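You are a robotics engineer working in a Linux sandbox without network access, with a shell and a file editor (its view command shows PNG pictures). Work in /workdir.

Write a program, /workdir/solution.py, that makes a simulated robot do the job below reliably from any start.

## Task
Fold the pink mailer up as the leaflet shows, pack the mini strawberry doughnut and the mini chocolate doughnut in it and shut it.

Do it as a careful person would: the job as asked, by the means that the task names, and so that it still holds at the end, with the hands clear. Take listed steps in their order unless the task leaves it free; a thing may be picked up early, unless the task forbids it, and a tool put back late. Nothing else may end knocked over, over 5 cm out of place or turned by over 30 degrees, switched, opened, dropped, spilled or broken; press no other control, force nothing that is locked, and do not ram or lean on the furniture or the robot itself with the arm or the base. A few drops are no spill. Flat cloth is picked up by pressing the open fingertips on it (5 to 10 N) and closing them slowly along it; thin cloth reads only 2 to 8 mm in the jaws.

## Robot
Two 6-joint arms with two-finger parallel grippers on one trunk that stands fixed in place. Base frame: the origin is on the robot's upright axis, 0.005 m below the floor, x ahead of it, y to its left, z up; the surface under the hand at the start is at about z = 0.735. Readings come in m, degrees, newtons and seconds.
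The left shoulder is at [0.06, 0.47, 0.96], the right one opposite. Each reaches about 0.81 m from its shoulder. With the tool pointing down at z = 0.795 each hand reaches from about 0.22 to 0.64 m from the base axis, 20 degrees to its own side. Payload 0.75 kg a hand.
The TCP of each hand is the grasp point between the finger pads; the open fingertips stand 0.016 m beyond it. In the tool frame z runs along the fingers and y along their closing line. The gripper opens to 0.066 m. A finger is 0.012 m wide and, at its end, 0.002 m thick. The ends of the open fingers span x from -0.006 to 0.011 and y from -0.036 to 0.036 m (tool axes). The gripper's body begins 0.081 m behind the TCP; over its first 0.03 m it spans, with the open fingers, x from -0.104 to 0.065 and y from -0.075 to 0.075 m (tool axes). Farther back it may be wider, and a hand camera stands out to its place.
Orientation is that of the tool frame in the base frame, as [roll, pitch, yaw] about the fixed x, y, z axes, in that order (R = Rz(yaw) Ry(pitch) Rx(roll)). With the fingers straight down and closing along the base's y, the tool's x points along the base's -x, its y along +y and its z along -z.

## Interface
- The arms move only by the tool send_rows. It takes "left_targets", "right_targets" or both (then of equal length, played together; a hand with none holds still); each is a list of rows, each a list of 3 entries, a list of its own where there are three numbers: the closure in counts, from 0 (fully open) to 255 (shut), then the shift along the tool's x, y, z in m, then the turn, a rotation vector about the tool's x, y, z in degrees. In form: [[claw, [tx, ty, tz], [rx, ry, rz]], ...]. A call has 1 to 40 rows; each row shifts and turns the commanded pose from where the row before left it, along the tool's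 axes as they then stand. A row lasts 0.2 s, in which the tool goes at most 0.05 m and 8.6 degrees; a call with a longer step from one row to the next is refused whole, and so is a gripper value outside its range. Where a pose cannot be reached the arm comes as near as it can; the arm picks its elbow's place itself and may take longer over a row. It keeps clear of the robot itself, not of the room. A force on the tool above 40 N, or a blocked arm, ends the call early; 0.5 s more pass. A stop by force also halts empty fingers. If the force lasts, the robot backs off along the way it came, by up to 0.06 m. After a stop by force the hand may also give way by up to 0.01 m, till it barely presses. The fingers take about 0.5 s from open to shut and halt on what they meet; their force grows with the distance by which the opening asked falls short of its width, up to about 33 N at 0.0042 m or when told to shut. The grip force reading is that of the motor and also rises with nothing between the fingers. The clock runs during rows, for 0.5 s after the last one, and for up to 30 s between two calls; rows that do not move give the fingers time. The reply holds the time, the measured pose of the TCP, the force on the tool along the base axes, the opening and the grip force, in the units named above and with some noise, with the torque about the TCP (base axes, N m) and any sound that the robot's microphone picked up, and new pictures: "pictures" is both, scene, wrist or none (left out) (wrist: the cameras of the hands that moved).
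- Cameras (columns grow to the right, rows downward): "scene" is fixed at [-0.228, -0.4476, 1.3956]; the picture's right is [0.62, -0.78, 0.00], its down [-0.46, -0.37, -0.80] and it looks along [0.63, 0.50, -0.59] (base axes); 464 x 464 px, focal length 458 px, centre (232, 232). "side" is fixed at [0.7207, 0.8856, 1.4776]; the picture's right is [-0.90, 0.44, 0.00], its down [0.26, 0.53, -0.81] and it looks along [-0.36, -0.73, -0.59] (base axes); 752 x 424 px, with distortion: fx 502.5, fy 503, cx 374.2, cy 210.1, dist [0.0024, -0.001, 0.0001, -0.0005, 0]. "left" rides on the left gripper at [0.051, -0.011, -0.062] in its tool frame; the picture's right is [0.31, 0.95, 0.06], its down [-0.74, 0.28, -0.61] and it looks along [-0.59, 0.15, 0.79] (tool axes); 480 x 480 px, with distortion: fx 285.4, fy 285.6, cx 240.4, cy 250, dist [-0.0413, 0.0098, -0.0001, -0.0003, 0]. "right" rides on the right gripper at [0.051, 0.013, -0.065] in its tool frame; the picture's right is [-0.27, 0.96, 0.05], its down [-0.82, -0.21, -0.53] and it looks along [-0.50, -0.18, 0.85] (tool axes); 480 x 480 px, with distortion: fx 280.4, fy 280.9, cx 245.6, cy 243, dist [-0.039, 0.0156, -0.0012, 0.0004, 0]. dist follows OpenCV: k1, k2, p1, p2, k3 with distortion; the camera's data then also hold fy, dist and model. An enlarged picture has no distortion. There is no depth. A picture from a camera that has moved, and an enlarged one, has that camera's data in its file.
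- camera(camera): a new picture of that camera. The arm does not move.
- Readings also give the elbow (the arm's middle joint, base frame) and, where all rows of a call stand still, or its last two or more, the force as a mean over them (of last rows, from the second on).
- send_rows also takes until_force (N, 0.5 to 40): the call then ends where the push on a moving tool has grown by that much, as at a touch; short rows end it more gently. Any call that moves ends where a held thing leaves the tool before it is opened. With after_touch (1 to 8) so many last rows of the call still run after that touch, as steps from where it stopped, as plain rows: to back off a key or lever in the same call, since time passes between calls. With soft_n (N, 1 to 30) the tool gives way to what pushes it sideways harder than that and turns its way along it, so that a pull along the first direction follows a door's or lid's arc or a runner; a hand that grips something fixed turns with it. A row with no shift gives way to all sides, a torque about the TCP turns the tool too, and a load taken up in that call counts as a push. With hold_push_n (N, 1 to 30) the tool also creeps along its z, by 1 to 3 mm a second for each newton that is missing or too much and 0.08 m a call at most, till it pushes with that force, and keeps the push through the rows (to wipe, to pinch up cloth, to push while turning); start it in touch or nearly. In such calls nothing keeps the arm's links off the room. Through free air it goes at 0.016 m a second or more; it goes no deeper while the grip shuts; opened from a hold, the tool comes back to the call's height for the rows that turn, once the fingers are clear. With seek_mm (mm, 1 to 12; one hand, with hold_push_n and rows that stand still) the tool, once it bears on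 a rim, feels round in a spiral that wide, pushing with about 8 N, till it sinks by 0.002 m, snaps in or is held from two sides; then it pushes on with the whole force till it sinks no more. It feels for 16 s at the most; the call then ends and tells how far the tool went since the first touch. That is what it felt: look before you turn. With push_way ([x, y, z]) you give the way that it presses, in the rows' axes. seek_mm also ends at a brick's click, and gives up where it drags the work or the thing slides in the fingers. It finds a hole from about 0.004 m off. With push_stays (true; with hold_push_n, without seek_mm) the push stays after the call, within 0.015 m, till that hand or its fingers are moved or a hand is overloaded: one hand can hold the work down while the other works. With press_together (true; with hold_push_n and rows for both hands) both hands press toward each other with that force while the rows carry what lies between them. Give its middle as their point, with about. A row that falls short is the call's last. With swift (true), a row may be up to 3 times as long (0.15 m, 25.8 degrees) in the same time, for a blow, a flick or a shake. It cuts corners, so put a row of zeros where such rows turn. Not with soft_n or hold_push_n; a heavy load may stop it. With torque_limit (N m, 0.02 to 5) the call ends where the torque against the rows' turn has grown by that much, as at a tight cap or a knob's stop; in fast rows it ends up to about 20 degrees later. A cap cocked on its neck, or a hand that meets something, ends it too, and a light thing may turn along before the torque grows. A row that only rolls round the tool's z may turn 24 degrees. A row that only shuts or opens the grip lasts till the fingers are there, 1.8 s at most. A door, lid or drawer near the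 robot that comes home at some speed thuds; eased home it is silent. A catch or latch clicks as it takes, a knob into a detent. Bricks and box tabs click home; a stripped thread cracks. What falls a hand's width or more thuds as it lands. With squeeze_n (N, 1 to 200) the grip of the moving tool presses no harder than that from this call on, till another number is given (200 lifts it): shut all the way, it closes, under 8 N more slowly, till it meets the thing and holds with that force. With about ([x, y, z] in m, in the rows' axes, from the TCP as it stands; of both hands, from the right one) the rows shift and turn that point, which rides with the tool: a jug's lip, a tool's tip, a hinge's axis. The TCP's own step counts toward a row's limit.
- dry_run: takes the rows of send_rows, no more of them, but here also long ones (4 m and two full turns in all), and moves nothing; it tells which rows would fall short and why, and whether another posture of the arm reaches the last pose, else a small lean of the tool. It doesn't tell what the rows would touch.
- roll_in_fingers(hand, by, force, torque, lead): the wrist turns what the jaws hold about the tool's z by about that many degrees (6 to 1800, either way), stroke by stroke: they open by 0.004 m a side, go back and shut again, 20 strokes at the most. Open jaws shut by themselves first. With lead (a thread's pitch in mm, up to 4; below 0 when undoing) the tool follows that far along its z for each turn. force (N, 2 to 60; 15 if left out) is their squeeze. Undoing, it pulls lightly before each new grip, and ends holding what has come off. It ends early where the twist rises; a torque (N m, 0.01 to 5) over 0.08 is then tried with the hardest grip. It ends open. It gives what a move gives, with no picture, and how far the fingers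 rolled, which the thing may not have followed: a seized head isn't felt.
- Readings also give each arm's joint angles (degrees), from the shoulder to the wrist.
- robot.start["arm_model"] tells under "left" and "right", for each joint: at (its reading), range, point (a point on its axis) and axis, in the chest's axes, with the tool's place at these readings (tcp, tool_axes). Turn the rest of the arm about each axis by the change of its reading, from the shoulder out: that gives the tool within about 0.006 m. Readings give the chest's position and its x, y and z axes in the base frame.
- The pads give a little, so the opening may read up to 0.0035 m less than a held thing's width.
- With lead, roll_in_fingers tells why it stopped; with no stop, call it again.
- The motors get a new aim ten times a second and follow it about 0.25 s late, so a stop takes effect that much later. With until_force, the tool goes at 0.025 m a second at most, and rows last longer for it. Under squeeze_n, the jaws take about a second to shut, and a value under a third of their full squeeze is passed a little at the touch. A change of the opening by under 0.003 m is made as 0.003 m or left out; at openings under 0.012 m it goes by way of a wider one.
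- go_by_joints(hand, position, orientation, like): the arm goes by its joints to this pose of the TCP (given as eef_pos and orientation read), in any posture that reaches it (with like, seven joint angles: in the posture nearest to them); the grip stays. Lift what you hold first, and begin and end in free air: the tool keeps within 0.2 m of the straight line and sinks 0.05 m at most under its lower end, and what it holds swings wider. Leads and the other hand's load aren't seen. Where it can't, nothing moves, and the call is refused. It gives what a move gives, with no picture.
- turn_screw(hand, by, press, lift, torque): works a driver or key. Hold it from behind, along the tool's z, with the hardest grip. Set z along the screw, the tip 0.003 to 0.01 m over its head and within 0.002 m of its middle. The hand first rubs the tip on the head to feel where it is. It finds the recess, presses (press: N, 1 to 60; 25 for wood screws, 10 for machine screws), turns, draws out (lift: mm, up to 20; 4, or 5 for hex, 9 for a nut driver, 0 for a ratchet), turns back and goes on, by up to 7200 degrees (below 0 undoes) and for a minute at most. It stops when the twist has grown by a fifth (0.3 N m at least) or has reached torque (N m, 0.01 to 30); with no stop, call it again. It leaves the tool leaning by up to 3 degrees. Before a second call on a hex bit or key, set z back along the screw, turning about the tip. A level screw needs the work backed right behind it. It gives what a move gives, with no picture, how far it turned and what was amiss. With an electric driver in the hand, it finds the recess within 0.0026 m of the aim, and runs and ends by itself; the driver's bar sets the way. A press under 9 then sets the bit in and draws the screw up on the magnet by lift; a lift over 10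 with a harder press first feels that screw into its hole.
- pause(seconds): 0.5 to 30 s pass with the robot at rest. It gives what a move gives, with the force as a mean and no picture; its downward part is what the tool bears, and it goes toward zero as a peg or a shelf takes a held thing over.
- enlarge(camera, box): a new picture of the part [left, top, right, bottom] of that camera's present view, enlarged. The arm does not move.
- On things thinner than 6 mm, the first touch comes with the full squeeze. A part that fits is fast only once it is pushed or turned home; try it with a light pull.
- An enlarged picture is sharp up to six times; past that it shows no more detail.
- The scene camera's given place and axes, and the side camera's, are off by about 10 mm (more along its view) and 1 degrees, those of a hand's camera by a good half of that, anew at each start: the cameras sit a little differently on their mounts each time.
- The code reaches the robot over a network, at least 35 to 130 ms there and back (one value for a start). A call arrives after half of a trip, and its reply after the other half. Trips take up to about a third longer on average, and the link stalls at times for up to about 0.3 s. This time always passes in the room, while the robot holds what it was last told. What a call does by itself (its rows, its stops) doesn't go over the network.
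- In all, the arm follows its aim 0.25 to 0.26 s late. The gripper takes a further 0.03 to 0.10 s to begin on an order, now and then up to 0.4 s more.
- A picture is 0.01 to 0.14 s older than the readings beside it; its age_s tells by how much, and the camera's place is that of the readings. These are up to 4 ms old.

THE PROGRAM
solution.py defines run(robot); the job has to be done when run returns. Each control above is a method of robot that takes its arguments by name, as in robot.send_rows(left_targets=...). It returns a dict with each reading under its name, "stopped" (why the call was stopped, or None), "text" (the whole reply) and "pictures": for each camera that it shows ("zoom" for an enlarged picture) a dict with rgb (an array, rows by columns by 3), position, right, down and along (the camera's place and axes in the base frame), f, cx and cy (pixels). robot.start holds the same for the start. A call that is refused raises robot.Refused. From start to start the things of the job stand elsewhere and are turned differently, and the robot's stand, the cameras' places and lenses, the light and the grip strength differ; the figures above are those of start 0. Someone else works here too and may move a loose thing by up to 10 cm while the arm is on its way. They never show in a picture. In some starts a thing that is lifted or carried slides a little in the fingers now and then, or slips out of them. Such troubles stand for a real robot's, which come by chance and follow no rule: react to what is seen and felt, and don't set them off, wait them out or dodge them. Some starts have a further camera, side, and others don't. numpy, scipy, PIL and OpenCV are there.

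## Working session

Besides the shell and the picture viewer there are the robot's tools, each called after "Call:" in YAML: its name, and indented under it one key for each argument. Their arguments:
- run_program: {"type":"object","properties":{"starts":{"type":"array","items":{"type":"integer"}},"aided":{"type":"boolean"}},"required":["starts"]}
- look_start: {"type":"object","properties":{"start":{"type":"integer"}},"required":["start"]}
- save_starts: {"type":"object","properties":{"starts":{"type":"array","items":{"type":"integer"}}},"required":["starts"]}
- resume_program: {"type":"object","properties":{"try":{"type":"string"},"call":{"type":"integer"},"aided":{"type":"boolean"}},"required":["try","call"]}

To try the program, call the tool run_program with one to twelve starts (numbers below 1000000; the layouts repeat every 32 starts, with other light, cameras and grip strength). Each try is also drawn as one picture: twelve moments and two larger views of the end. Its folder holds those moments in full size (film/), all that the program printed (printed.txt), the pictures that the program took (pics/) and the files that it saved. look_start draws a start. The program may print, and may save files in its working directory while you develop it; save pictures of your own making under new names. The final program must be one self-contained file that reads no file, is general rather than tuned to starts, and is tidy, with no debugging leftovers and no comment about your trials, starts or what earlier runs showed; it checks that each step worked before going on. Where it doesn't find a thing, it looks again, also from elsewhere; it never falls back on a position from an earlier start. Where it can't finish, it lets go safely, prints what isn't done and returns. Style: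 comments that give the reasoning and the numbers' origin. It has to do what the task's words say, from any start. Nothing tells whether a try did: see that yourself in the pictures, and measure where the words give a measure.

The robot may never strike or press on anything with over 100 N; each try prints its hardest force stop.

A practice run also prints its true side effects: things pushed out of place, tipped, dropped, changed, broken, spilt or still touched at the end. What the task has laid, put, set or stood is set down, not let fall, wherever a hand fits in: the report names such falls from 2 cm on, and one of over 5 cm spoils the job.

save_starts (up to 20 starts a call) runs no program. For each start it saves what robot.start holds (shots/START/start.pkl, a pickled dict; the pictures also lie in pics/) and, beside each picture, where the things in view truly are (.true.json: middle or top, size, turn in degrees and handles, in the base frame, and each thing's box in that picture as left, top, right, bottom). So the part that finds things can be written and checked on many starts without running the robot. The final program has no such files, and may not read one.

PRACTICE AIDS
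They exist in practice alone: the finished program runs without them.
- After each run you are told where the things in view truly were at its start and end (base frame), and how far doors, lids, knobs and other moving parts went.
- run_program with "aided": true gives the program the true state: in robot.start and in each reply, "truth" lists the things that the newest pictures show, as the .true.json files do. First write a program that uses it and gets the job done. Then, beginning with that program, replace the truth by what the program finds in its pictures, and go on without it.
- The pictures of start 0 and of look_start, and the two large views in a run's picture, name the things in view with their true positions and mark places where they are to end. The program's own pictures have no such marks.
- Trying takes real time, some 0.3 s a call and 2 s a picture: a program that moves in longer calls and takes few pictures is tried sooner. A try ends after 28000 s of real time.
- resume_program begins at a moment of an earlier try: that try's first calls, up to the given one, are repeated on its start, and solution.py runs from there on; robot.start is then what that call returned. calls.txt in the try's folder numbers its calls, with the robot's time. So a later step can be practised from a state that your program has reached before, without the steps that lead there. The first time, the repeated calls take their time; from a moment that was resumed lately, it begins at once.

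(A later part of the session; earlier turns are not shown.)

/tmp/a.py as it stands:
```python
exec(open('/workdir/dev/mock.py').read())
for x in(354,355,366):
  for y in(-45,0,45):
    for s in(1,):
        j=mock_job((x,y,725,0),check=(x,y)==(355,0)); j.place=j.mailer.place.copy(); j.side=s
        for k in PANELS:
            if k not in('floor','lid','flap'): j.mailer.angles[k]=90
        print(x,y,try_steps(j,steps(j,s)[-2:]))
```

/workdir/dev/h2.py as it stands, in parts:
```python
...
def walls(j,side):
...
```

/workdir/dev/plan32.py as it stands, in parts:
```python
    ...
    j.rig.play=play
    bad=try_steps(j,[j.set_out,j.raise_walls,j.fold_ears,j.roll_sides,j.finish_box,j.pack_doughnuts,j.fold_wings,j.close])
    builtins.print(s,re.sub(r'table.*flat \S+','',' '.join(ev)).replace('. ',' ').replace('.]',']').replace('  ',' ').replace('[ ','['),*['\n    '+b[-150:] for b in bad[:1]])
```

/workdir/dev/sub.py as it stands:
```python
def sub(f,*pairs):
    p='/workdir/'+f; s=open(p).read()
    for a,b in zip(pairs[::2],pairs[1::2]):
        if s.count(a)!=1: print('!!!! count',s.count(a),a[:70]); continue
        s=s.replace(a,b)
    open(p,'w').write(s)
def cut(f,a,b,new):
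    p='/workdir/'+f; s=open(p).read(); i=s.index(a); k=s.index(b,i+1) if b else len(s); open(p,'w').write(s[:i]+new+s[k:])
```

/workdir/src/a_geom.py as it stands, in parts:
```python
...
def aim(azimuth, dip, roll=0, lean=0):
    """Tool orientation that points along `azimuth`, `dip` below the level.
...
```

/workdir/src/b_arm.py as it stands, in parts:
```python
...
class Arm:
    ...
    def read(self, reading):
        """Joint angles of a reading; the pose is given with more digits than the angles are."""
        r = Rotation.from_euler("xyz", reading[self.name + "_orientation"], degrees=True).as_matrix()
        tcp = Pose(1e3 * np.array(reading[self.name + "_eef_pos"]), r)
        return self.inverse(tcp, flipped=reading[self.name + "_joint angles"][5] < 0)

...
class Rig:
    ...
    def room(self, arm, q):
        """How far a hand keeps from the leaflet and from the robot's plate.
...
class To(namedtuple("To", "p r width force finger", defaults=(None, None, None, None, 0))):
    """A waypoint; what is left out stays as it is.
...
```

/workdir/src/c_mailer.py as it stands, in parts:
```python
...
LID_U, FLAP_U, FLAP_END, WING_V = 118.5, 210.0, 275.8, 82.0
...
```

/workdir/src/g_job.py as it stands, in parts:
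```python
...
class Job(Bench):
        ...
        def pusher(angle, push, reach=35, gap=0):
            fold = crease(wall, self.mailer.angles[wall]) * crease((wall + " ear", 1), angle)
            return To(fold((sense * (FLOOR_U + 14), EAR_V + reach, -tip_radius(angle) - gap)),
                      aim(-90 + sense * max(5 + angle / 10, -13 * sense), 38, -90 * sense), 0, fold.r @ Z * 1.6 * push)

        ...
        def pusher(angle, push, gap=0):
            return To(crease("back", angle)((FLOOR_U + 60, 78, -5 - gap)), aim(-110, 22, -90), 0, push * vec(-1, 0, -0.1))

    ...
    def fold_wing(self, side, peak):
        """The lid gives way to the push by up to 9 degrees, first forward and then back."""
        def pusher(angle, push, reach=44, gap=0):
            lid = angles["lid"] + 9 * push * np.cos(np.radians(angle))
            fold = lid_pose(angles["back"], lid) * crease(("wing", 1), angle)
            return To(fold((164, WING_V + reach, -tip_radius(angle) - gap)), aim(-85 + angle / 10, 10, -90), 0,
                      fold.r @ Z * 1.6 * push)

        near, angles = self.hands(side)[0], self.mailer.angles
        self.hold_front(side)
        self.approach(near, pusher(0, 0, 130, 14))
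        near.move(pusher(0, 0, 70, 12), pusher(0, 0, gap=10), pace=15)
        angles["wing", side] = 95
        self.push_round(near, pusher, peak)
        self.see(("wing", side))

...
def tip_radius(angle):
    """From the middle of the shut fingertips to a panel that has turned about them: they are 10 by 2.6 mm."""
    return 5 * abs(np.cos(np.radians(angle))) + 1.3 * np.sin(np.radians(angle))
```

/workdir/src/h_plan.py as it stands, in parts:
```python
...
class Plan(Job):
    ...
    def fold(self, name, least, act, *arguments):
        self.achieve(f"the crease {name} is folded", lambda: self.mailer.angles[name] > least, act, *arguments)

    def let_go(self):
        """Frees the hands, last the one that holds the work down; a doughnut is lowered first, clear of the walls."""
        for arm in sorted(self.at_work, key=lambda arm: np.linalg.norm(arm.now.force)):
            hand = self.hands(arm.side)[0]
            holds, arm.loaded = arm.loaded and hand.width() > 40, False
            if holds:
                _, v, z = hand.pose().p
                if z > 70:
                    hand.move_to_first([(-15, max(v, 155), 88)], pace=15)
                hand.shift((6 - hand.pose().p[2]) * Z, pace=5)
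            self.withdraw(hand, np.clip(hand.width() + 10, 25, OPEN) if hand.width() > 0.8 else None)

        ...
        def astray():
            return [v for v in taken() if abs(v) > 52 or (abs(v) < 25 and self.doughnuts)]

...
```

View /workdir/pics/m.png

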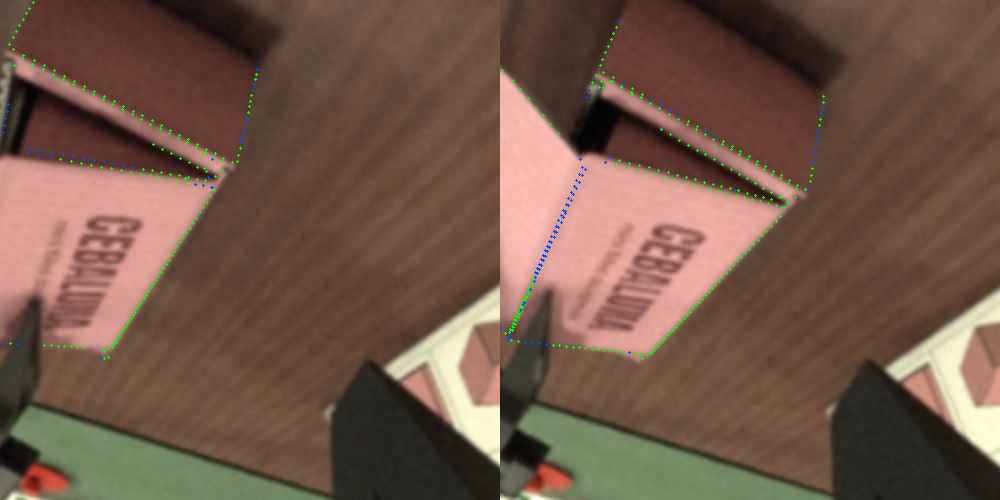

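```bash
cd /workdir && sed -i 's/j.fold_wings/j.fold_lid_edges/' dev/plan32.py; cat > /tmp/e.py <<'E'
exec(open('/workdir/dev/sub.py').read())
sub('src/h_plan.py','"""Frees the hands, last the one that holds the work down; a doughnut is lowered first, clear of the walls."""','"""Frees the hands, last the one that holds the work down; a doughnut is first lowered, off the walls."""',
'"""The flap comes first, while the flat wings leave the hand room. Wings under 89 degrees hit the side walls."""','"""The flap comes first, while flat wings leave the hand room. Wings under 89 degrees hit the side walls."""')
E
python3 /tmp/e.py; dev/final /tmp/final.py; dev/p32 | cut -c1-160; dev/go None; cp -r src keep/src073
```

```text
LONG 1891
LONG 2025
1 [360 30] 1 [564 -88]>[600 -90] s [216 -402]>[420 -240] [600 -90]>[360 -320] ! the right hand has no room at [431 -182 85 
    achieve:43<fold:46<fold_lid_edges:252 it is not so that the crease ('wing', -1) is folded
3 [354 -45] -1 [396 -195]>[580 -220] s [330 315]>[330 390] BRINK31
5 [360 -45] -1 s [501 -188]>[580 -180] BRINK33 ! the left hand has no room at [431 167 845] 
    achieve:43<fold:46<fold_lid_edges:252 it is not so that the crease ('wing', 1) is folded
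18 [360 -30] -1 [414 118]>[500 160] s [387 -396]>[440 -400] BRINK20
28 [366 -45] -1 [507 100]>[510 140] [533 -326]>[550 -340] s BRINK34 BRINK35
29 [360 -30] -1 s BRINK29 [602 64]>[430 180]
30 [360 -30] 1 [488 95]>[580 150] s BRINK25
```

```bash
cd /workdir && cat > /tmp/e.py <<'E'
exec(open('/workdir/dev/sub.py').read())
sub('src/g_job.py','''            return To(fold((164, WING_V + reach, -tip_radius(angle) - gap)), aim(-85 + angle / 10, 10, -90), 0,
                      fold.r @ Z * 1.6 * push)''','''            return To(fold((165, WING_V + reach, -tip_radius(angle) - gap)),
                      aim(-83 + angle / 11, 17 - angle / 25, -90), 0, fold.r @ Z * 1.6 * push)''',
'pusher(0, 0, 130, 14)','pusher(0, 0, 115, 13)')
E
python3 /tmp/e.py; sed -n '1891p;2025p' /tmp/final.py;  OMP_NUM_THREADS=1 python3 /tmp/a.py | grep -v '\[\]' | cut -c1-170; dev/p32 | cut -c1-160
```

```text
        """The free spots of the table, and for each a cost: the way there, and more if it is far out or needed later."""
        self.achieve("both doughnuts are in the box", lambda: len(self.packed) == 2 and not astray(), pack_one, tries=16)
!! move_to_first:372 right card 0 Rw/fing46
!! lead:481 left card 4 flap/rail
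3 [354 -45] -1 [396 -195]>[580 -220] s [330 315]>[330 390] BRINK31
5 [360 -45] -1 s [501 -188]>[580 -180] BRINK33
18 [360 -30] -1 [414 118]>[500 160] s [387 -396]>[440 -400] BRINK20
28 [366 -45] -1 [507 100]>[510 140] [533 -326]>[550 -340] s BRINK34 BRINK35
29 [360 -30] -1 s BRINK29 [602 64]>[430 180]
30 [360 -30] 1 [488 95]>[580 150] s BRINK25
```

```bash
cd /workdir && cat > /tmp/e.py <<'E'
exec(open('/workdir/dev/sub.py').read())
sub('src/h_plan.py','"""The free spots of the table, and for each a cost: the way there, and more if it is far out or needed later."""','"""The free spots of the table and their costs: the way there, and more if far out or needed later."""',
'''lambda: len(self.packed) == 2 and not astray(), pack_one, tries=16)''','''lambda: len(self.packed) == 2 and not astray(),
                     pack_one, tries=16)''')
E
python3 /tmp/e.py; dev/final /tmp/final.py; dev/go None; rm -rf keep/src073; cp -r src keep/src073
```

```text
(no output)
```

Call:
run_program:
  starts: [49,53,64,67,73,74,76,79,80,89,90,92]

```text
start 49: the program ran to its end; ended at 1496 s after 741 calls; force stops 0; side effects: none; picture: runs/073_start49/film.png
truly, at the start (base frame, m): pink mailer middle [0.315, 0.11, 0.735], turned -82.0 degrees; mini strawberry doughnut middle [0.522, -0.174, 0.748], turned -170.0 degrees; pink mailer inside top [0.319, 0.111, 0.737], turned -82.0 degrees; mini chocolate doughnut middle [0.459, 0.32, 0.748], turned -112.0 degrees; pink mailer right wall top middle [0.337, -0.056, 0.735], turned to -0.0 degrees (shut 90.0, open 0.0); pink mailer right outer wall middle [0.332, -0.018, 0.735], turned to -0.0 degrees (shut 90.0, open 0.0); pink mailer right inner wall middle [0.342, -0.094, 0.735], turned to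 -0.0 degrees (shut 90.0, open 0.0); pink mailer right back ear middle [0.41, 0.011, 0.735], turned to 0.0 degrees (shut 90.0, open 0.0); pink mailer right front ear middle [0.249, -0.01, 0.735], turned to -0.0 degrees (shut 90.0, open 0.0); pink mailer right lid wing middle [0.491, 0.025, 0.735], turned to 0.0 degrees (shut 90.0, open 0.0); pink mailer back wall middle [0.398, 0.121, 0.735], turned to -0.0 degrees (shut 90.0, open 0.0); pink mailer front wall middle [0.233, 0.099, 0.735], turned to -0.0 degrees (shut 90.0, open 0.0); pink mailer left inner wall middle [0.288, 0.314, 0.735], turned to -0.0 degrees (shut 90.0, open 0.0); pink mailer left back ear middle [0.381, 0.231, 0.735], turned to 0.0 degrees (shut 90.0, open 0.0); pink mailer left wall top middle [0.293, 0.276, 0.735], turned to -0.0 degrees (shut 90.0, open 0.0); pink mailer lid middle [0.478, 0.132, 0.735], turned to -0.0 degrees (shut 90.0, open 0.0)
truly, at the end (base frame, m): pink mailer middle [0.36, 0.031, 0.735], turned -93.0 degrees; mini strawberry doughnut middle [0.365, -0.014, 0.751], turned -175.0 degrees; pink mailer inside top [0.364, 0.031, 0.737], turned -93.0 degrees; mini chocolate doughnut middle [0.365, 0.068, 0.751], turned 176.0 degrees; pink mailer left wall top middle [0.365, 0.121, 0.806], turned to 94.7 degrees (shut 90.0, open 0.0); pink mailer right wall top middle [0.356, -0.059, 0.806], turned to 94.8 degrees (shut 90.0, open 0.0); pink mailer left outer wall middle [0.365, 0.125, 0.771], turned to 89.6 degrees (shut 90.0, open 0.0); pink mailer right outer wall middle [0.355, -0.062, 0.771], turned to 89.6 degrees (shut 90.0, open 0.0); pink mailer left front ear middle [0.338, 0.123, 0.769], turned to 89.4 degrees (shut 90.0, open 0.0); pink mailer left lid wing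 middle [0.367, 0.108, 0.779], turned to 100.6 degrees (shut 90.0, open 0.0); pink mailer right lid wing middle [0.359, -0.047, 0.779], turned to 98.7 degrees (shut 90.0, open 0.0); pink mailer left inner wall middle [0.365, 0.117, 0.771], turned to 84.7 degrees (shut 90.0, open 0.0); pink mailer right inner wall middle [0.356, -0.055, 0.771], turned to 84.6 degrees (shut 90.0, open 0.0); pink mailer right front ear middle [0.329, -0.057, 0.769], turned to 89.4 degrees (shut 90.0, open 0.0); pink mailer right back ear middle [0.382, -0.06, 0.769], turned to 89.4 degrees (shut 90.0, open 0.0); pink mailer left back ear middle [0.391, 0.12, 0.769], turned to 89.4 degrees (shut 90.0, open 0.0)
truly, parts that move: pink mailer right wall top turns from 90 (shut) to 0 (open) degrees: -0 at the start, -0.1 to 99.1 on the way, 94.8 at the end; pink mailer right outer wall turns from 90 (shut) to 0 (open) degrees: -0 at the start, -0 to 90.5 on the way, 89.6 at the end; pink mailer right inner wall turns from 90 (shut) to 0 (open) degrees: -0 at the start, -0 to 100.3 on the way, 84.6 at the end; pink mailer right back ear turns from 90 (shut) to 0 (open) degrees: 0 at the start, -2.7 to 155.5 on the way, 89.4 at the end; pink mailer right front ear turns from 90 (shut) to 0 (open) degrees: -0 at the start, -2.1 to 163.4 on the way, 89.4 at the end; pink mailer right lid wing turns from 90 (shut) to 0 (open) degrees: 0 at the start, 0 to 172 on the way, 98.7 at the end; pink mailer back wall turns from 90 (shut) to 0 (open) degrees: -0 at the start, -0 to 136.5 on the way, 91.1 at the end; pink mailer front wall turns from 90 (shut) to 0 (open) degrees: -0 at the start, -0 to 136.1 on the way, 89.3 at the end

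start 53: the program ran to its end; ended at 1345 s after 629 calls; force stops 0; side effects: none; picture: runs/073_start53/film.png
truly, at the start (base frame, m): pink mailer middle [0.25, 0.077, 0.722], turned -91.0 degrees; mini strawberry doughnut middle [0.424, -0.146, 0.735], turned 105.0 degrees; pink mailer inside top [0.254, 0.077, 0.723], turned -91.0 degrees; mini chocolate doughnut middle [0.378, 0.255, 0.735], turned 15.0 degrees; pink mailer left back ear middle [0.333, 0.186, 0.722], turned to 0.0 degrees (shut 90.0, open 0.0); pink mailer right back ear middle [0.329, -0.036, 0.722], turned to 0.0 degrees (shut 90.0, open 0.0); pink mailer left lid wing middle [0.415, 0.182, 0.722], turned to 0.0 degrees (shut 90.0, open 0.0); pink mailer right lid wing middle [0.411, -0.034, 0.722], turned to 0.0 degrees (shut 90.0, open 0.0); pink mailer right wall top middle [0.247, -0.091, 0.722], turned to -0.0 degrees (shut 90.0, open 0.0); pink mailer right outer wall middle [0.247, -0.052, 0.722], turned to -0.0 degrees (shut 90.0, open 0.0); pink mailer right inner wall middle [0.246, -0.129, 0.722], turned to -0.0 degrees (shut 90.0, open 0.0); pink mailer left outer wall middle [0.252, 0.206, 0.722], turned to -0.0 degrees (shut 90.0, open 0.0); pink mailer left wall top middle [0.253, 0.244, 0.722], turned to -0.0 degrees (shut 90.0, open 0.0); pink mailer left inner wall middle [0.253, 0.282, 0.722], turned to -0.0 degrees (shut 90.0, open 0.0); pink mailer back wall middle [0.333, 0.075, 0.722], turned to -0.0 degrees (shut 90.0, open 0.0); pink mailer lid middle [0.414, 0.074, 0.722], turned to -0.0 degrees (shut 90.0, open 0.0)
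truly, at the end (base frame, m): pink mailer middle [0.365, 0.046, 0.722], turned -88.0 degrees; mini strawberry doughnut middle [0.365, 0.009, 0.738], turned 91.0 degrees; pink mailer inside top [0.369, 0.047, 0.724], turned -88.0 degrees; mini chocolate doughnut middle [0.362, 0.084, 0.738], turned 3.0 degrees; pink mailer left wall top middle [0.362, 0.137, 0.793], turned to 94.8 degrees (shut 90.0, open 0.0); pink mailer right wall top middle [0.368, -0.044, 0.793], turned to 82.3 degrees (shut 90.0, open 0.0); pink mailer left outer wall middle [0.362, 0.14, 0.758], turned to 89.6 degrees (shut 90.0, open 0.0); pink mailer left lid wing middle [0.365, 0.124, 0.766], turned to 101.2 degrees (shut 90.0, open 0.0); pink mailer right outer wall middle [0.368, -0.047, 0.758], turned to 89.7 degrees (shut 90.0, open 0.0); pink mailer left inner wall middle [0.362, 0.133, 0.758], turned to 84.6 degrees (shut 90.0, open 0.0); pink mailer right lid wing middle [0.37, -0.03, 0.766], turned to 101.1 degrees (shut 90.0, open 0.0); pink mailer right inner wall middle [0.367, -0.04, 0.759], turned to 97.0 degrees (shut 90.0, open 0.0); pink mailer left back ear middle [0.388, 0.137, 0.756], turned to 89.4 degrees (shut 90.0, open 0.0); pink mailer right back ear middle [0.394, -0.043, 0.756], turned to 89.4 degrees (shut 90.0, open 0.0); pink mailer lid middle [0.365, 0.047, 0.791], turned to 91.5 degrees (shut 90.0, open 0.0); pink mailer tuck flap middle [0.32, 0.045, 0.757], turned to 88.1 degrees (shut 90.0, open 0.0)
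truly, parts that move: pink mailer left back ear turns from 90 (shut) to 0 (open) degrees: 0 at the start, -3.2 to 152.4 on the way, 89.4 at the end; pink mailer right back ear turns from 90 (shut) to 0 (open) degrees: 0 at the start, -3.5 to 157.6 on the way, 89.4 at the end; pink mailer left lid wing turns from 90 (shut) to 0 (open) degrees: 0 at the start, -2.3 to 172 on the way, 101.2 at the end; pink mailer right lid wing turns from 90 (shut) to 0 (open) degrees: 0 at the start, -14.4 to 172 on the way, 101.1 at the end; pink mailer right wall top turns from 90 (shut) to 0 (open) degrees: -0 at the start, -0 to 99.7 on the way, 82.3 at the end; pink mailer right outer wall turns from 90 (shut) to 0 (open) degrees: -0 at the start, -0.1 to 90.4 on the way, 89.7 at the end; pink mailer right inner wall turns from 90 (shut) to 0 (open) degrees: -0 at the start, -0 to 110.4 on the way, 97 at the end; pink mailer left outer wall turns from 90 (shut) to 0 (open) degrees: -0 at the start, -0 to 91.2 on the way, 89.6 at the end

start 64: the program ran to its end; ended at 1638 s after 801 calls; force stops 0; side effects: none; picture: runs/073_start64/film.png
truly, at the start (base frame, m): pink mailer middle [0.35, -0.071, 0.737], turned -124.0 degrees; mini strawberry doughnut middle [0.587, 0.073, 0.749], turned 103.0 degrees; pink mailer inside top [0.353, -0.073, 0.738], turned -124.0 degrees; mini chocolate doughnut middle [0.308, -0.31, 0.749], turned -119.0 degrees; pink mailer left front ear middle [0.344, 0.066, 0.737], turned to -0.0 degrees (shut 90.0, open 0.0); pink mailer left outer wall middle [0.422, 0.036, 0.737], turned to -0.0 degrees (shut 90.0, open 0.0); pink mailer front wall middle [0.281, -0.025, 0.737], turned to -0.0 degrees (shut 90.0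, open 0.0); pink mailer left wall top middle [0.444, 0.068, 0.737], turned to -0.0 degrees (shut 90.0, open 0.0); pink mailer right lid wing middle [0.425, -0.252, 0.737], turned to 0.0 degrees (shut 90.0, open 0.0); pink mailer left inner wall middle [0.465, 0.1, 0.737], turned to -0.0 degrees (shut 90.0, open 0.0); pink mailer left back ear middle [0.479, -0.025, 0.737], turned to 0.0 degrees (shut 90.0, open 0.0); pink mailer right back ear middle [0.355, -0.208, 0.737], turned to 0.0 degrees (shut 90.0, open 0.0); pink mailer back wall middle [0.419, -0.117, 0.737], turned to -0.0 degrees (shut 90.0, open 0.0); pink mailer lid middle [0.486, -0.163, 0.737], turned to -0.0 degrees (shut 90.0, open 0.0); pink mailer right outer wall middle [0.278, -0.178, 0.737], turned to -0.0 degrees (shut 90.0, open 0.0); pink mailer right inner wall middle [0.235, -0.242, 0.737], turned to -0.0 degrees (shut 90.0, open 0.0)
truly, at the end (base frame, m): pink mailer middle [0.36, -0.007, 0.737], turned -89.0 degrees; mini strawberry doughnut middle [0.359, 0.03, 0.752], turned -176.0 degrees; pink mailer inside top [0.364, -0.007, 0.738], turned -89.0 degrees; pink mailer left wall top middle [0.358, 0.083, 0.807], turned to 94.8 degrees (shut 90.0, open 0.0); pink mailer right wall top middle [0.362, -0.097, 0.808], turned to 90.5 degrees (shut 90.0, open 0.0); pink mailer left outer wall middle [0.358, 0.086, 0.772], turned to 89.6 degrees (shut 90.0, open 0.0); pink mailer right outer wall middle [0.362, -0.101, 0.772], turned to 89.6 degrees (shut 90.0, open 0.0); pink mailer left lid wing middle [0.361, 0.07, 0.78], turned to 101.2 degrees (shut 90.0, open 0.0); pink mailer right lid wing middle [0.364, -0.085, 0.78], turned to 99.4 degrees (shut 90.0, open 0.0); pink mailer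 right inner wall middle [0.361, -0.093, 0.773], turned to 88.9 degrees (shut 90.0, open 0.0); pink mailer left inner wall middle [0.358, 0.079, 0.772], turned to 84.6 degrees (shut 90.0, open 0.0); pink mailer left front ear middle [0.331, 0.082, 0.771], turned to 89.4 degrees (shut 90.0, open 0.0); pink mailer left back ear middle [0.384, 0.084, 0.77], turned to 89.4 degrees (shut 90.0, open 0.0); pink mailer right back ear middle [0.388, -0.097, 0.77], turned to 89.4 degrees (shut 90.0, open 0.0); pink mailer lid middle [0.36, -0.007, 0.806], turned to 91.5 degrees (shut 90.0, open 0.0); pink mailer front wall middle [0.312, -0.008, 0.772], turned to 89.3 degrees (shut 90.0, open 0.0)
truly, parts that move: pink mailer left front ear turns from 90 (shut) to 0 (open) degrees: -0 at the start, -0.9 to 167.9 on the way, 89.4 at the end; pink mailer left outer wall turns from 90 (shut) to 0 (open) degrees: -0 at the start, -0 to 90.7 on the way, 89.6 at the end; pink mailer front wall turns from 90 (shut) to 0 (open) degrees: -0 at the start, -0 to 135 on the way, 89.3 at the end; pink mailer left wall top turns from 90 (shut) to 0 (open) degrees: -0 at the start, -0.1 to 99.6 on the way, 94.8 at the end; pink mailer right lid wing turns from 90 (shut) to 0 (open) degrees: 0 at the start, -15.1 to 169.2 on the way, 99.4 at the end; pink mailer left inner wall turns from 90 (shut) to 0 (open) degrees: -0 at the start, -0 to 100 on the way, 84.6 at the end; pink mailer left back ear turns from 90 (shut) to 0 (open) degrees: 0 at the start, -2.6 to 153.3 on the way, 89.4 at the end; pink mailer right back ear turns from 90 (shut) to 0 (open) degrees: 0 at the start, -2.5 to 153 on the way, 89.4 at the end

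start 67: the program ran to its end; ended at 1470 s after 709 calls; force stops 0; side effects: none; picture: runs/073_start67/film.png
truly, at the start (base frame, m): pink mailer middle [0.233, 0.08, 0.723], turned -82.0 degrees; mini strawberry doughnut middle [0.396, -0.195, 0.736], turned -90.0 degrees; pink mailer inside top [0.237, 0.081, 0.724], turned -82.0 degrees; mini chocolate doughnut middle [0.33, 0.315, 0.736], turned 62.0 degrees; pink mailer left lid wing middle [0.381, 0.208, 0.723], turned to 0.0 degrees (shut 90.0, open 0.0); pink mailer left back ear middle [0.299, 0.201, 0.723], turned to 0.0 degrees (shut 90.0, open 0.0); pink mailer left wall top middle [0.211, 0.247, 0.723], turned to -0.0 degrees (shut 90.0, open 0.0); pink mailer left inner wall middle [0.206, 0.284, 0.723], turned to -0.0 degrees (shut 90.0, open 0.0); pink mailer left outer wall middle [0.216, 0.208, 0.723], turned to -0.0 degrees (shut 90.0, open 0.0); pink mailer right outer wall middle [0.25, -0.048, 0.723], turned to -0.0 degrees (shut 90.0, open 0.0); pink mailer right back ear middle [0.328, -0.019, 0.723], turned to 0.0 degrees (shut 90.0, open 0.0); pink mailer right wall top middle [0.255, -0.086, 0.723], turned to -0.0 degrees (shut 90.0, open 0.0); pink mailer right inner wall middle [0.26, -0.124, 0.723], turned to -0.0 degrees (shut 90.0, open 0.0); pink mailer lid middle [0.396, 0.102, 0.723], turned to -0.0 degrees (shut 90.0, open 0.0); pink mailer back wall middle [0.316, 0.091, 0.723], turned to -0.0 degrees (shut 90.0, open 0.0); pink mailer right front ear middle [0.167, -0.04, 0.723], turned to -0.0 degrees (shut 90.0, open 0.0)
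truly, at the end (base frame, m): pink mailer middle [0.365, -0.002, 0.723], turned -87.0 degrees; mini strawberry doughnut middle [0.365, -0.041, 0.739], turned -89.0 degrees; pink mailer inside top [0.369, -0.002, 0.724], turned -87.0 degrees; mini chocolate doughnut middle [0.366, 0.037, 0.739], turned -83.0 degrees; pink mailer left wall top middle [0.361, 0.088, 0.794], turned to 94.8 degrees (shut 90.0, open 0.0); pink mailer right wall top middle [0.37, -0.092, 0.794], turned to 94.7 degrees (shut 90.0, open 0.0); pink mailer left outer wall middle [0.361, 0.091, 0.759], turned to 89.6 degrees (shut 90.0, open 0.0); pink mailer right outer wall middle [0.37, -0.096, 0.759], turned to 89.6 degrees (shut 90.0, open 0.0); pink mailer left lid wing middle [0.364, 0.075, 0.767], turned to 101.2 degrees (shut 90.0, open 0.0); pink mailer right lid wing middle [0.372, -0.079, 0.767], turned to 101.0 degrees (shut 90.0, open 0.0); pink mailer left inner wall middle [0.361, 0.084, 0.759], turned to 84.6 degrees (shut 90.0, open 0.0); pink mailer right inner wall middle [0.37, -0.089, 0.759], turned to 84.7 degrees (shut 90.0, open 0.0); pink mailer left back ear middle [0.387, 0.089, 0.756], turned to 89.4 degrees (shut 90.0, open 0.0); pink mailer right back ear middle [0.396, -0.091, 0.756], turned to 89.4 degrees (shut 90.0, open 0.0); pink mailer lid middle [0.366, -0.002, 0.792], turned to 91.5 degrees (shut 90.0, open 0.0); pink mailer front wall middle [0.317, -0.005, 0.758], turned to 89.3 degrees (shut 90.0, open 0.0)
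truly, parts that move: pink mailer left lid wing turns from 90 (shut) to 0 (open) degrees: 0 at the start, -2.5 to 172 on the way, 101.2 at the end; pink mailer left back ear turns from 90 (shut) to 0 (open) degrees: 0 at the start, -2.9 to 156.8 on the way, 89.4 at the end; pink mailer left wall top turns from 90 (shut) to 0 (open) degrees: -0 at the start, -0.1 to 99.4 on the way, 94.8 at the end; pink mailer left inner wall turns from 90 (shut) to 0 (open) degrees: -0 at the start, -0 to 108.6 on the way, 84.6 at the end; pink mailer left outer wall turns from 90 (shut) to 0 (open) degrees: -0 at the start, -0 to 90.6 on the way, 89.6 at the end; pink mailer right outer wall turns from 90 (shut) to 0 (open) degrees: -0 at the start, -0 to 90.7 on the way, 89.6 at the end; pink mailer right back ear turns from 90 (shut) to 0 (open) degrees: 0 at the start, -3.7 to 156.1 on the way, 89.4 at the end; pink mailer right wall top turns from 90 (shut) to 0 (open) degrees: -0 at the start, -0 to 99.5 on the way, 94.7 at the end

start 73: the program ran to its end; ended at 1405 s after 687 calls; force stops 0; side effects: none; picture: runs/073_start73/film.png
truly, at the start (base frame, m): pink mailer middle [0.274, -0.039, 0.727], turned -107.0 degrees; mini strawberry doughnut middle [0.289, -0.301, 0.74], turned -39.0 degrees; pink mailer inside top [0.278, -0.04, 0.728], turned -107.0 degrees; mini chocolate doughnut middle [0.495, 0.172, 0.74], turned 40.0 degrees; pink mailer left wall top middle [0.324, 0.121, 0.727], turned to -0.0 degrees (shut 90.0, open 0.0); pink mailer left inner wall middle [0.336, 0.157, 0.727], turned to -0.0 degrees (shut 90.0, open 0.0); pink mailer left outer wall middle [0.313, 0.084, 0.727], turned to -0.0 degrees (shut 90.0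, open 0.0); pink mailer right lid wing middle [0.398, -0.191, 0.727], turned to 0.0 degrees (shut 90.0, open 0.0); pink mailer right back ear middle [0.319, -0.169, 0.727], turned to 0.0 degrees (shut 90.0, open 0.0); pink mailer left back ear middle [0.385, 0.042, 0.727], turned to 0.0 degrees (shut 90.0, open 0.0); pink mailer left front ear middle [0.23, 0.091, 0.727], turned to -0.0 degrees (shut 90.0, open 0.0); pink mailer right wall top middle [0.224, -0.199, 0.727], turned to -0.0 degrees (shut 90.0, open 0.0); pink mailer right inner wall middle [0.213, -0.235, 0.727], turned to -0.0 degrees (shut 90.0, open 0.0); pink mailer right outer wall middle [0.236, -0.162, 0.727], turned to -0.0 degrees (shut 90.0, open 0.0); pink mailer left lid wing middle [0.462, 0.015, 0.727], turned to 0.0 degrees (shut 90.0, open 0.0); pink mailer lid middle [0.431, -0.088, 0.727], turned to -0.0 degrees (shut 90.0, open 0.0)
truly, at the end (base frame, m): pink mailer middle [0.356, -0.032, 0.727], turned -94.0 degrees; pink mailer inside top [0.36, -0.032, 0.728], turned -94.0 degrees; mini chocolate doughnut middle [0.359, 0.007, 0.743], turned -1.0 degrees; pink mailer right wall top middle [0.35, -0.122, 0.798], turned to 94.8 degrees (shut 90.0, open 0.0); pink mailer left wall top middle [0.362, 0.058, 0.798], turned to 94.7 degrees (shut 90.0, open 0.0); pink mailer right outer wall middle [0.35, -0.125, 0.763], turned to 89.6 degrees (shut 90.0, open 0.0); pink mailer right lid wing middle [0.353, -0.11, 0.77], turned to 99.3 degrees (shut 90.0, open 0.0); pink mailer left outer wall middle [0.362, 0.061, 0.763], turned to 89.6 degrees (shut 90.0, open 0.0); pink mailer right inner wall middle [0.35, -0.118, 0.763], turned to 84.6 degrees (shut 90.0, open 0.0); pink mailer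 left lid wing middle [0.364, 0.045, 0.77], turned to 99.5 degrees (shut 90.0, open 0.0); pink mailer left front ear middle [0.335, 0.06, 0.761], turned to 89.4 degrees (shut 90.0, open 0.0); pink mailer right back ear middle [0.376, -0.124, 0.76], turned to 89.4 degrees (shut 90.0, open 0.0); pink mailer left inner wall middle [0.362, 0.054, 0.763], turned to 84.7 degrees (shut 90.0, open 0.0); pink mailer left back ear middle [0.388, 0.056, 0.76], turned to 89.4 degrees (shut 90.0, open 0.0); pink mailer lid middle [0.356, -0.032, 0.796], turned to 91.5 degrees (shut 90.0, open 0.0); pink mailer back wall middle [0.403, -0.035, 0.763], turned to 91.1 degrees (shut 90.0, open 0.0)
truly, parts that move: pink mailer left wall top turns from 90 (shut) to 0 (open) degrees: -0 at the start, -0 to 99.4 on the way, 94.7 at the end; pink mailer left inner wall turns from 90 (shut) to 0 (open) degrees: -0 at the start, -0 to 100.8 on the way, 84.7 at the end; pink mailer left outer wall turns from 90 (shut) to 0 (open) degrees: -0 at the start, -0 to 90.5 on the way, 89.6 at the end; pink mailer right lid wing turns from 90 (shut) to 0 (open) degrees: 0 at the start, -1.4 to 169.2 on the way, 99.3 at the end; pink mailer right back ear turns from 90 (shut) to 0 (open) degrees: 0 at the start, -2 to 157.8 on the way, 89.4 at the end; pink mailer left back ear turns from 90 (shut) to 0 (open) degrees: 0 at the start, -2.4 to 152.9 on the way, 89.4 at the end; pink mailer left front ear turns from 90 (shut) to 0 (open) degrees: -0 at the start, -0.1 to 167.6 on the way, 89.4 at the end; pink mailer right wall top turns from 90 (shut) to 0 (open) degrees: -0 at the start, -0.1 to 99.1 on the way, 94.8 at the end

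start 74: the program ran to its end; ended at 1488 s after 724 calls; force stops 0; side effects: none; picture: runs/073_start74/film.png
truly, at the start (base frame, m): pink mailer middle [0.242, -0.035, 0.729], turned -76.0 degrees; mini strawberry doughnut middle [0.286, -0.34, 0.742], turned 97.0 degrees; pink mailer inside top [0.246, -0.034, 0.73], turned -76.0 degrees; mini chocolate doughnut middle [0.485, 0.202, 0.742], turned 133.0 degrees; pink mailer left lid wing middle [0.374, 0.11, 0.729], turned to 0.0 degrees (shut 90.0, open 0.0); pink mailer left back ear middle [0.294, 0.093, 0.729], turned to 0.0 degrees (shut 90.0, open 0.0); pink mailer lid middle [0.401, 0.005, 0.729], turned to -0.0 degrees (shut 90.0, open 0.0); pink mailer tuck flap middle [0.477, 0.024, 0.729], turned to -0.0 degrees (shut 90.0, open 0.0); pink mailer back wall middle [0.322, -0.014, 0.729], turned to -0.0 degrees (shut 90.0, open 0.0); pink mailer right back ear middle [0.347, -0.122, 0.729], turned to 0.0 degrees (shut 90.0, open 0.0); pink mailer right wall top middle [0.282, -0.197, 0.729], turned to -0.0 degrees (shut 90.0, open 0.0); pink mailer right inner wall middle [0.291, -0.234, 0.729], turned to -0.0 degrees (shut 90.0, open 0.0); pink mailer right outer wall middle [0.273, -0.16, 0.729], turned to -0.0 degrees (shut 90.0, open 0.0); pink mailer left outer wall middle [0.211, 0.091, 0.729], turned to -0.0 degrees (shut 90.0, open 0.0); pink mailer right lid wing middle [0.426, -0.1, 0.729], turned to 0.0 degrees (shut 90.0, open 0.0); pink mailer left wall top middle [0.201, 0.128, 0.729], turned to -0.0 degrees (shut 90.0, open 0.0)
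truly, at the end (base frame, m): pink mailer middle [0.362, 0.001, 0.729], turned -92.0 degrees; mini strawberry doughnut middle [0.365, -0.039, 0.745], turned 175.0 degrees; pink mailer inside top [0.366, 0.001, 0.73], turned -92.0 degrees; mini chocolate doughnut middle [0.359, 0.036, 0.745], turned -180.0 degrees; pink mailer right wall top middle [0.359, -0.089, 0.8], turned to 94.8 degrees (shut 90.0, open 0.0); pink mailer left wall top middle [0.365, 0.091, 0.8], turned to 94.7 degrees (shut 90.0, open 0.0); pink mailer right outer wall middle [0.359, -0.093, 0.765], turned to 89.6 degrees (shut 90.0, open 0.0); pink mailer left outer wall middle [0.365, 0.094, 0.765], turned to 89.6 degrees (shut 90.0, open 0.0); pink mailer right lid wing middle [0.362, -0.076, 0.772], turned to 101.3 degrees (shut 90.0, open 0.0); pink mailer left lid wing middle [0.367, 0.078, 0.772], turned to 100.8 degrees (shut 90.0, open 0.0); pink mailer right inner wall middle [0.359, -0.085, 0.765], turned to 84.6 degrees (shut 90.0, open 0.0); pink mailer left inner wall middle [0.365, 0.087, 0.765], turned to 84.7 degrees (shut 90.0, open 0.0); pink mailer right front ear middle [0.332, -0.088, 0.763], turned to 89.4 degrees (shut 90.0, open 0.0); pink mailer right back ear middle [0.385, -0.09, 0.762], turned to 89.4 degrees (shut 90.0, open 0.0); pink mailer left back ear middle [0.391, 0.09, 0.762], turned to 89.4 degrees (shut 90.0, open 0.0); pink mailer lid middle [0.363, 0.001, 0.798], turned to 91.5 degrees (shut 90.0, open 0.0)
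truly, parts that move: pink mailer left lid wing turns from 90 (shut) to 0 (open) degrees: 0 at the start, -16.5 to 171.6 on the way, 100.8 at the end; pink mailer left back ear turns from 90 (shut) to 0 (open) degrees: 0 at the start, -2.3 to 157.3 on the way, 89.4 at the end; pink mailer lid turns from 90 (shut) to 0 (open) degrees: -0 at the start, -4.4 to 91.5 on the way, 91.5 at the end; pink mailer tuck flap turns from 90 (shut) to 0 (open) degrees: -0 at the start, -0 to 124.1 on the way, 88.1 at the end; pink mailer back wall turns from 90 (shut) to 0 (open) degrees: -0 at the start, -0 to 136.4 on the way, 91.1 at the end; pink mailer right back ear turns from 90 (shut) to 0 (open) degrees: 0 at the start, -2.6 to 153.5 on the way, 89.4 at the end; pink mailer right wall top turns from 90 (shut) to 0 (open) degrees: -0 at the start, -0 to 99.3 on the way, 94.8 at the end; pink mailer right inner wall turns from 90 (shut) to 0 (open) degrees: -0 at the start, -0 to 100.5 on the way, 84.6 at the end

start 76: the program ran to its end; ended at 1336 s after 653 calls; force stops 0; side effects: none; picture: runs/073_start76/film.png
truly, at the start (base frame, m): pink mailer middle [0.35, -0.019, 0.725], turned -85.0 degrees; mini strawberry doughnut middle [0.432, 0.297, 0.738], turned 89.0 degrees; pink mailer inside top [0.354, -0.019, 0.727], turned -85.0 degrees; mini chocolate doughnut middle [0.451, -0.253, 0.738], turned 1.0 degrees; pink mailer right wall top middle [0.363, -0.186, 0.725], turned to -0.0 degrees (shut 90.0, open 0.0); pink mailer right inner wall middle [0.366, -0.224, 0.725], turned to -0.0 degrees (shut 90.0, open 0.0); pink mailer right outer wall middle [0.36, -0.148, 0.725], turned to -0.0 degrees (shut 90.0, open 0.0);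 pink mailer right back ear middle [0.44, -0.123, 0.725], turned to 0.0 degrees (shut 90.0, open 0.0); pink mailer right front ear middle [0.278, -0.136, 0.725], turned to -0.0 degrees (shut 90.0, open 0.0); pink mailer right lid wing middle [0.521, -0.113, 0.725], turned to 0.0 degrees (shut 90.0, open 0.0); pink mailer back wall middle [0.433, -0.012, 0.725], turned to -0.0 degrees (shut 90.0, open 0.0); pink mailer front wall middle [0.267, -0.026, 0.725], turned to -0.0 degrees (shut 90.0, open 0.0); pink mailer lid middle [0.514, -0.006, 0.725], turned to -0.0 degrees (shut 90.0, open 0.0); pink mailer left wall top middle [0.336, 0.148, 0.725], turned to -0.0 degrees (shut 90.0, open 0.0); pink mailer left inner wall middle [0.333, 0.186, 0.725], turned to -0.0 degrees (shut 90.0, open 0.0); pink mailer left outer wall middle [0.339, 0.11, 0.725], turned to -0.0 degrees (shut 90.0, open 0.0)
truly, at the end (base frame, m): pink mailer middle [0.372, -0.018, 0.726], turned -93.0 degrees; mini strawberry doughnut middle [0.373, 0.021, 0.741], turned 88.0 degrees; pink mailer inside top [0.376, -0.019, 0.727], turned -93.0 degrees; mini chocolate doughnut middle [0.372, -0.056, 0.741], turned -3.0 degrees; pink mailer right wall top middle [0.367, -0.108, 0.796], turned to 94.8 degrees (shut 90.0, open 0.0); pink mailer left wall top middle [0.377, 0.072, 0.796], turned to 94.6 degrees (shut 90.0, open 0.0); pink mailer right outer wall middle [0.367, -0.112, 0.761], turned to 89.6 degrees (shut 90.0, open 0.0); pink mailer right lid wing middle [0.37, -0.095, 0.769], turned to 101.0 degrees (shut 90.0, open 0.0); pink mailer right inner wall middle [0.367, -0.105, 0.761], turned to 84.6 degrees (shut 90.0, open 0.0); pink mailer right front ear middle [0.34, -0.107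, 0.76], turned to 89.4 degrees (shut 90.0, open 0.0); pink mailer left outer wall middle [0.377, 0.075, 0.761], turned to 89.6 degrees (shut 90.0, open 0.0); pink mailer right back ear middle [0.393, -0.11, 0.759], turned to 89.4 degrees (shut 90.0, open 0.0); pink mailer left lid wing middle [0.379, 0.06, 0.769], turned to 97.9 degrees (shut 90.0, open 0.0); pink mailer left front ear middle [0.35, 0.073, 0.76], turned to 89.4 degrees (shut 90.0, open 0.0); pink mailer left inner wall middle [0.376, 0.068, 0.761], turned to 84.8 degrees (shut 90.0, open 0.0); pink mailer left back ear middle [0.403, 0.07, 0.759], turned to 89.4 degrees (shut 90.0, open 0.0)
truly, parts that move: pink mailer right wall top turns from 90 (shut) to 0 (open) degrees: -0 at the start, -0 to 99.1 on the way, 94.8 at the end; pink mailer right inner wall turns from 90 (shut) to 0 (open) degrees: -0 at the start, -0 to 108.8 on the way, 84.6 at the end; pink mailer right outer wall turns from 90 (shut) to 0 (open) degrees: -0 at the start, -0 to 90.6 on the way, 89.6 at the end; pink mailer right back ear turns from 90 (shut) to 0 (open) degrees: 0 at the start, -2.8 to 157.3 on the way, 89.4 at the end; pink mailer right front ear turns from 90 (shut) to 0 (open) degrees: -0 at the start, -1.4 to 166.7 on the way, 89.4 at the end; pink mailer right lid wing turns from 90 (shut) to 0 (open) degrees: 0 at the start, -3.3 to 172 on the way, 101 at the end; pink mailer back wall turns from 90 (shut) to 0 (open) degrees: -0 at the start, -0 to 136.6 on the way, 91.1 at the end; pink mailer front wall turns from 90 (shut) to 0 (open) degrees: -0 at the start, -0 to 135.5 on the way, 89.3 at the end

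start 79: the program ran to its end; ended at 1320 s after 631 calls; force stops 0; side effects: none; picture: runs/073_start79/film.png
truly, at the start (base frame, m): pink mailer middle [0.348, -0.014, 0.739], turned -94.0 degrees; mini strawberry doughnut middle [0.525, 0.249, 0.752], turned -111.0 degrees; pink mailer inside top [0.352, -0.014, 0.741], turned -94.0 degrees; mini chocolate doughnut middle [0.4, -0.338, 0.752], turned -46.0 degrees; pink mailer right wall top middle [0.337, -0.181, 0.739], turned to -0.0 degrees (shut 90.0, open 0.0); pink mailer right outer wall middle [0.339, -0.142, 0.739], turned to -0.0 degrees (shut 90.0, open 0.0); pink mailer right back ear middle [0.422, -0.13, 0.739], turned to 0.0 degrees (shut 90.0, open 0.0); pink mailer right inner wall middle [0.334, -0.219, 0.739], turned to -0.0 degrees (shut 90.0, open 0.0); pink mailer right lid wing middle [0.504, -0.132, 0.739], turned to 0.0 degrees (shut 90.0, open 0.0); pink mailer right front ear middle [0.259, -0.119, 0.739], turned to -0.0 degrees (shut 90.0, open 0.0); pink mailer back wall middle [0.431, -0.019, 0.739], turned to -0.0 degrees (shut 90.0, open 0.0); pink mailer lid middle [0.512, -0.025, 0.739], turned to -0.0 degrees (shut 90.0, open 0.0); pink mailer front wall middle [0.266, -0.008, 0.739], turned to -0.0 degrees (shut 90.0, open 0.0); pink mailer tuck flap middle [0.59, -0.03, 0.739], turned to -0.0 degrees (shut 90.0, open 0.0); pink mailer left back ear middle [0.437, 0.091, 0.739], turned to 0.0 degrees (shut 90.0, open 0.0); pink mailer left outer wall middle [0.357, 0.115, 0.739], turned to -0.0 degrees (shut 90.0, open 0.0)
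truly, at the end (base frame, m): pink mailer middle [0.364, -0.005, 0.739], turned -88.0 degrees; mini strawberry doughnut middle [0.363, 0.036, 0.755], turned -175.0 degrees; pink mailer inside top [0.368, -0.005, 0.741], turned -88.0 degrees; mini chocolate doughnut middle [0.368, -0.041, 0.755], turned -90.0 degrees; pink mailer right wall top middle [0.368, -0.095, 0.81], turned to 94.6 degrees (shut 90.0, open 0.0); pink mailer left wall top middle [0.361, 0.085, 0.81], turned to 94.8 degrees (shut 90.0, open 0.0); pink mailer right outer wall middle [0.368, -0.098, 0.775], turned to 89.6 degrees (shut 90.0, open 0.0); pink mailer left outer wall middle [0.361, 0.089, 0.775], turned to 89.6 degrees (shut 90.0, open 0.0); pink mailer right lid wing middle [0.37, -0.082, 0.783], turned to 99.7 degrees (shut 90.0, open 0.0); pink mailer right front ear middle [0.341, -0.096, 0.773], turned to 89.4 degrees (shut 90.0, open 0.0); pink mailer left lid wing middle [0.364, 0.072, 0.783], turned to 100.6 degrees (shut 90.0, open 0.0); pink mailer right inner wall middle [0.368, -0.091, 0.775], turned to 84.8 degrees (shut 90.0, open 0.0); pink mailer left inner wall middle [0.361, 0.081, 0.775], turned to 84.6 degrees (shut 90.0, open 0.0); pink mailer left front ear middle [0.334, 0.084, 0.773], turned to 89.4 degrees (shut 90.0, open 0.0); pink mailer right back ear middle [0.394, -0.094, 0.773], turned to 89.4 degrees (shut 90.0, open 0.0); pink mailer left back ear middle [0.387, 0.086, 0.773], turned to 89.4 degrees (shut 90.0, open 0.0)
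truly, parts that move: pink mailer right wall top turns from 90 (shut) to 0 (open) degrees: -0 at the start, -0 to 99.5 on the way, 94.6 at the end; pink mailer right outer wall turns from 90 (shut) to 0 (open) degrees: -0 at the start, -0 to 90.6 on the way, 89.6 at the end; pink mailer right back ear turns from 90 (shut) to 0 (open) degrees: 0 at the start, -3.6 to 156.2 on the way, 89.4 at the end; pink mailer right inner wall turns from 90 (shut) to 0 (open) degrees: -0 at the start, -0.1 to 108.8 on the way, 84.8 at the end; pink mailer right lid wing turns from 90 (shut) to 0 (open) degrees: 0 at the start, -17.3 to 170.8 on the way, 99.7 at the end; pink mailer right front ear turns from 90 (shut) to 0 (open) degrees: -0 at the start, -1 to 158.4 on the way, 89.4 at the end; pink mailer back wall turns from 90 (shut) to 0 (open) degrees: -0 at the start, -0 to 137.4 on the way, 91.1 at the end; pink mailer lid turns from 90 (shut) to 0 (open) degrees: -0 at the start, -3.2 to 91.5 on the way, 91.5 at the end

start 80: the program ran to its end; ended at 1335 s after 654 calls; force stops 0; side effects: none; picture: runs/073_start80/film.png
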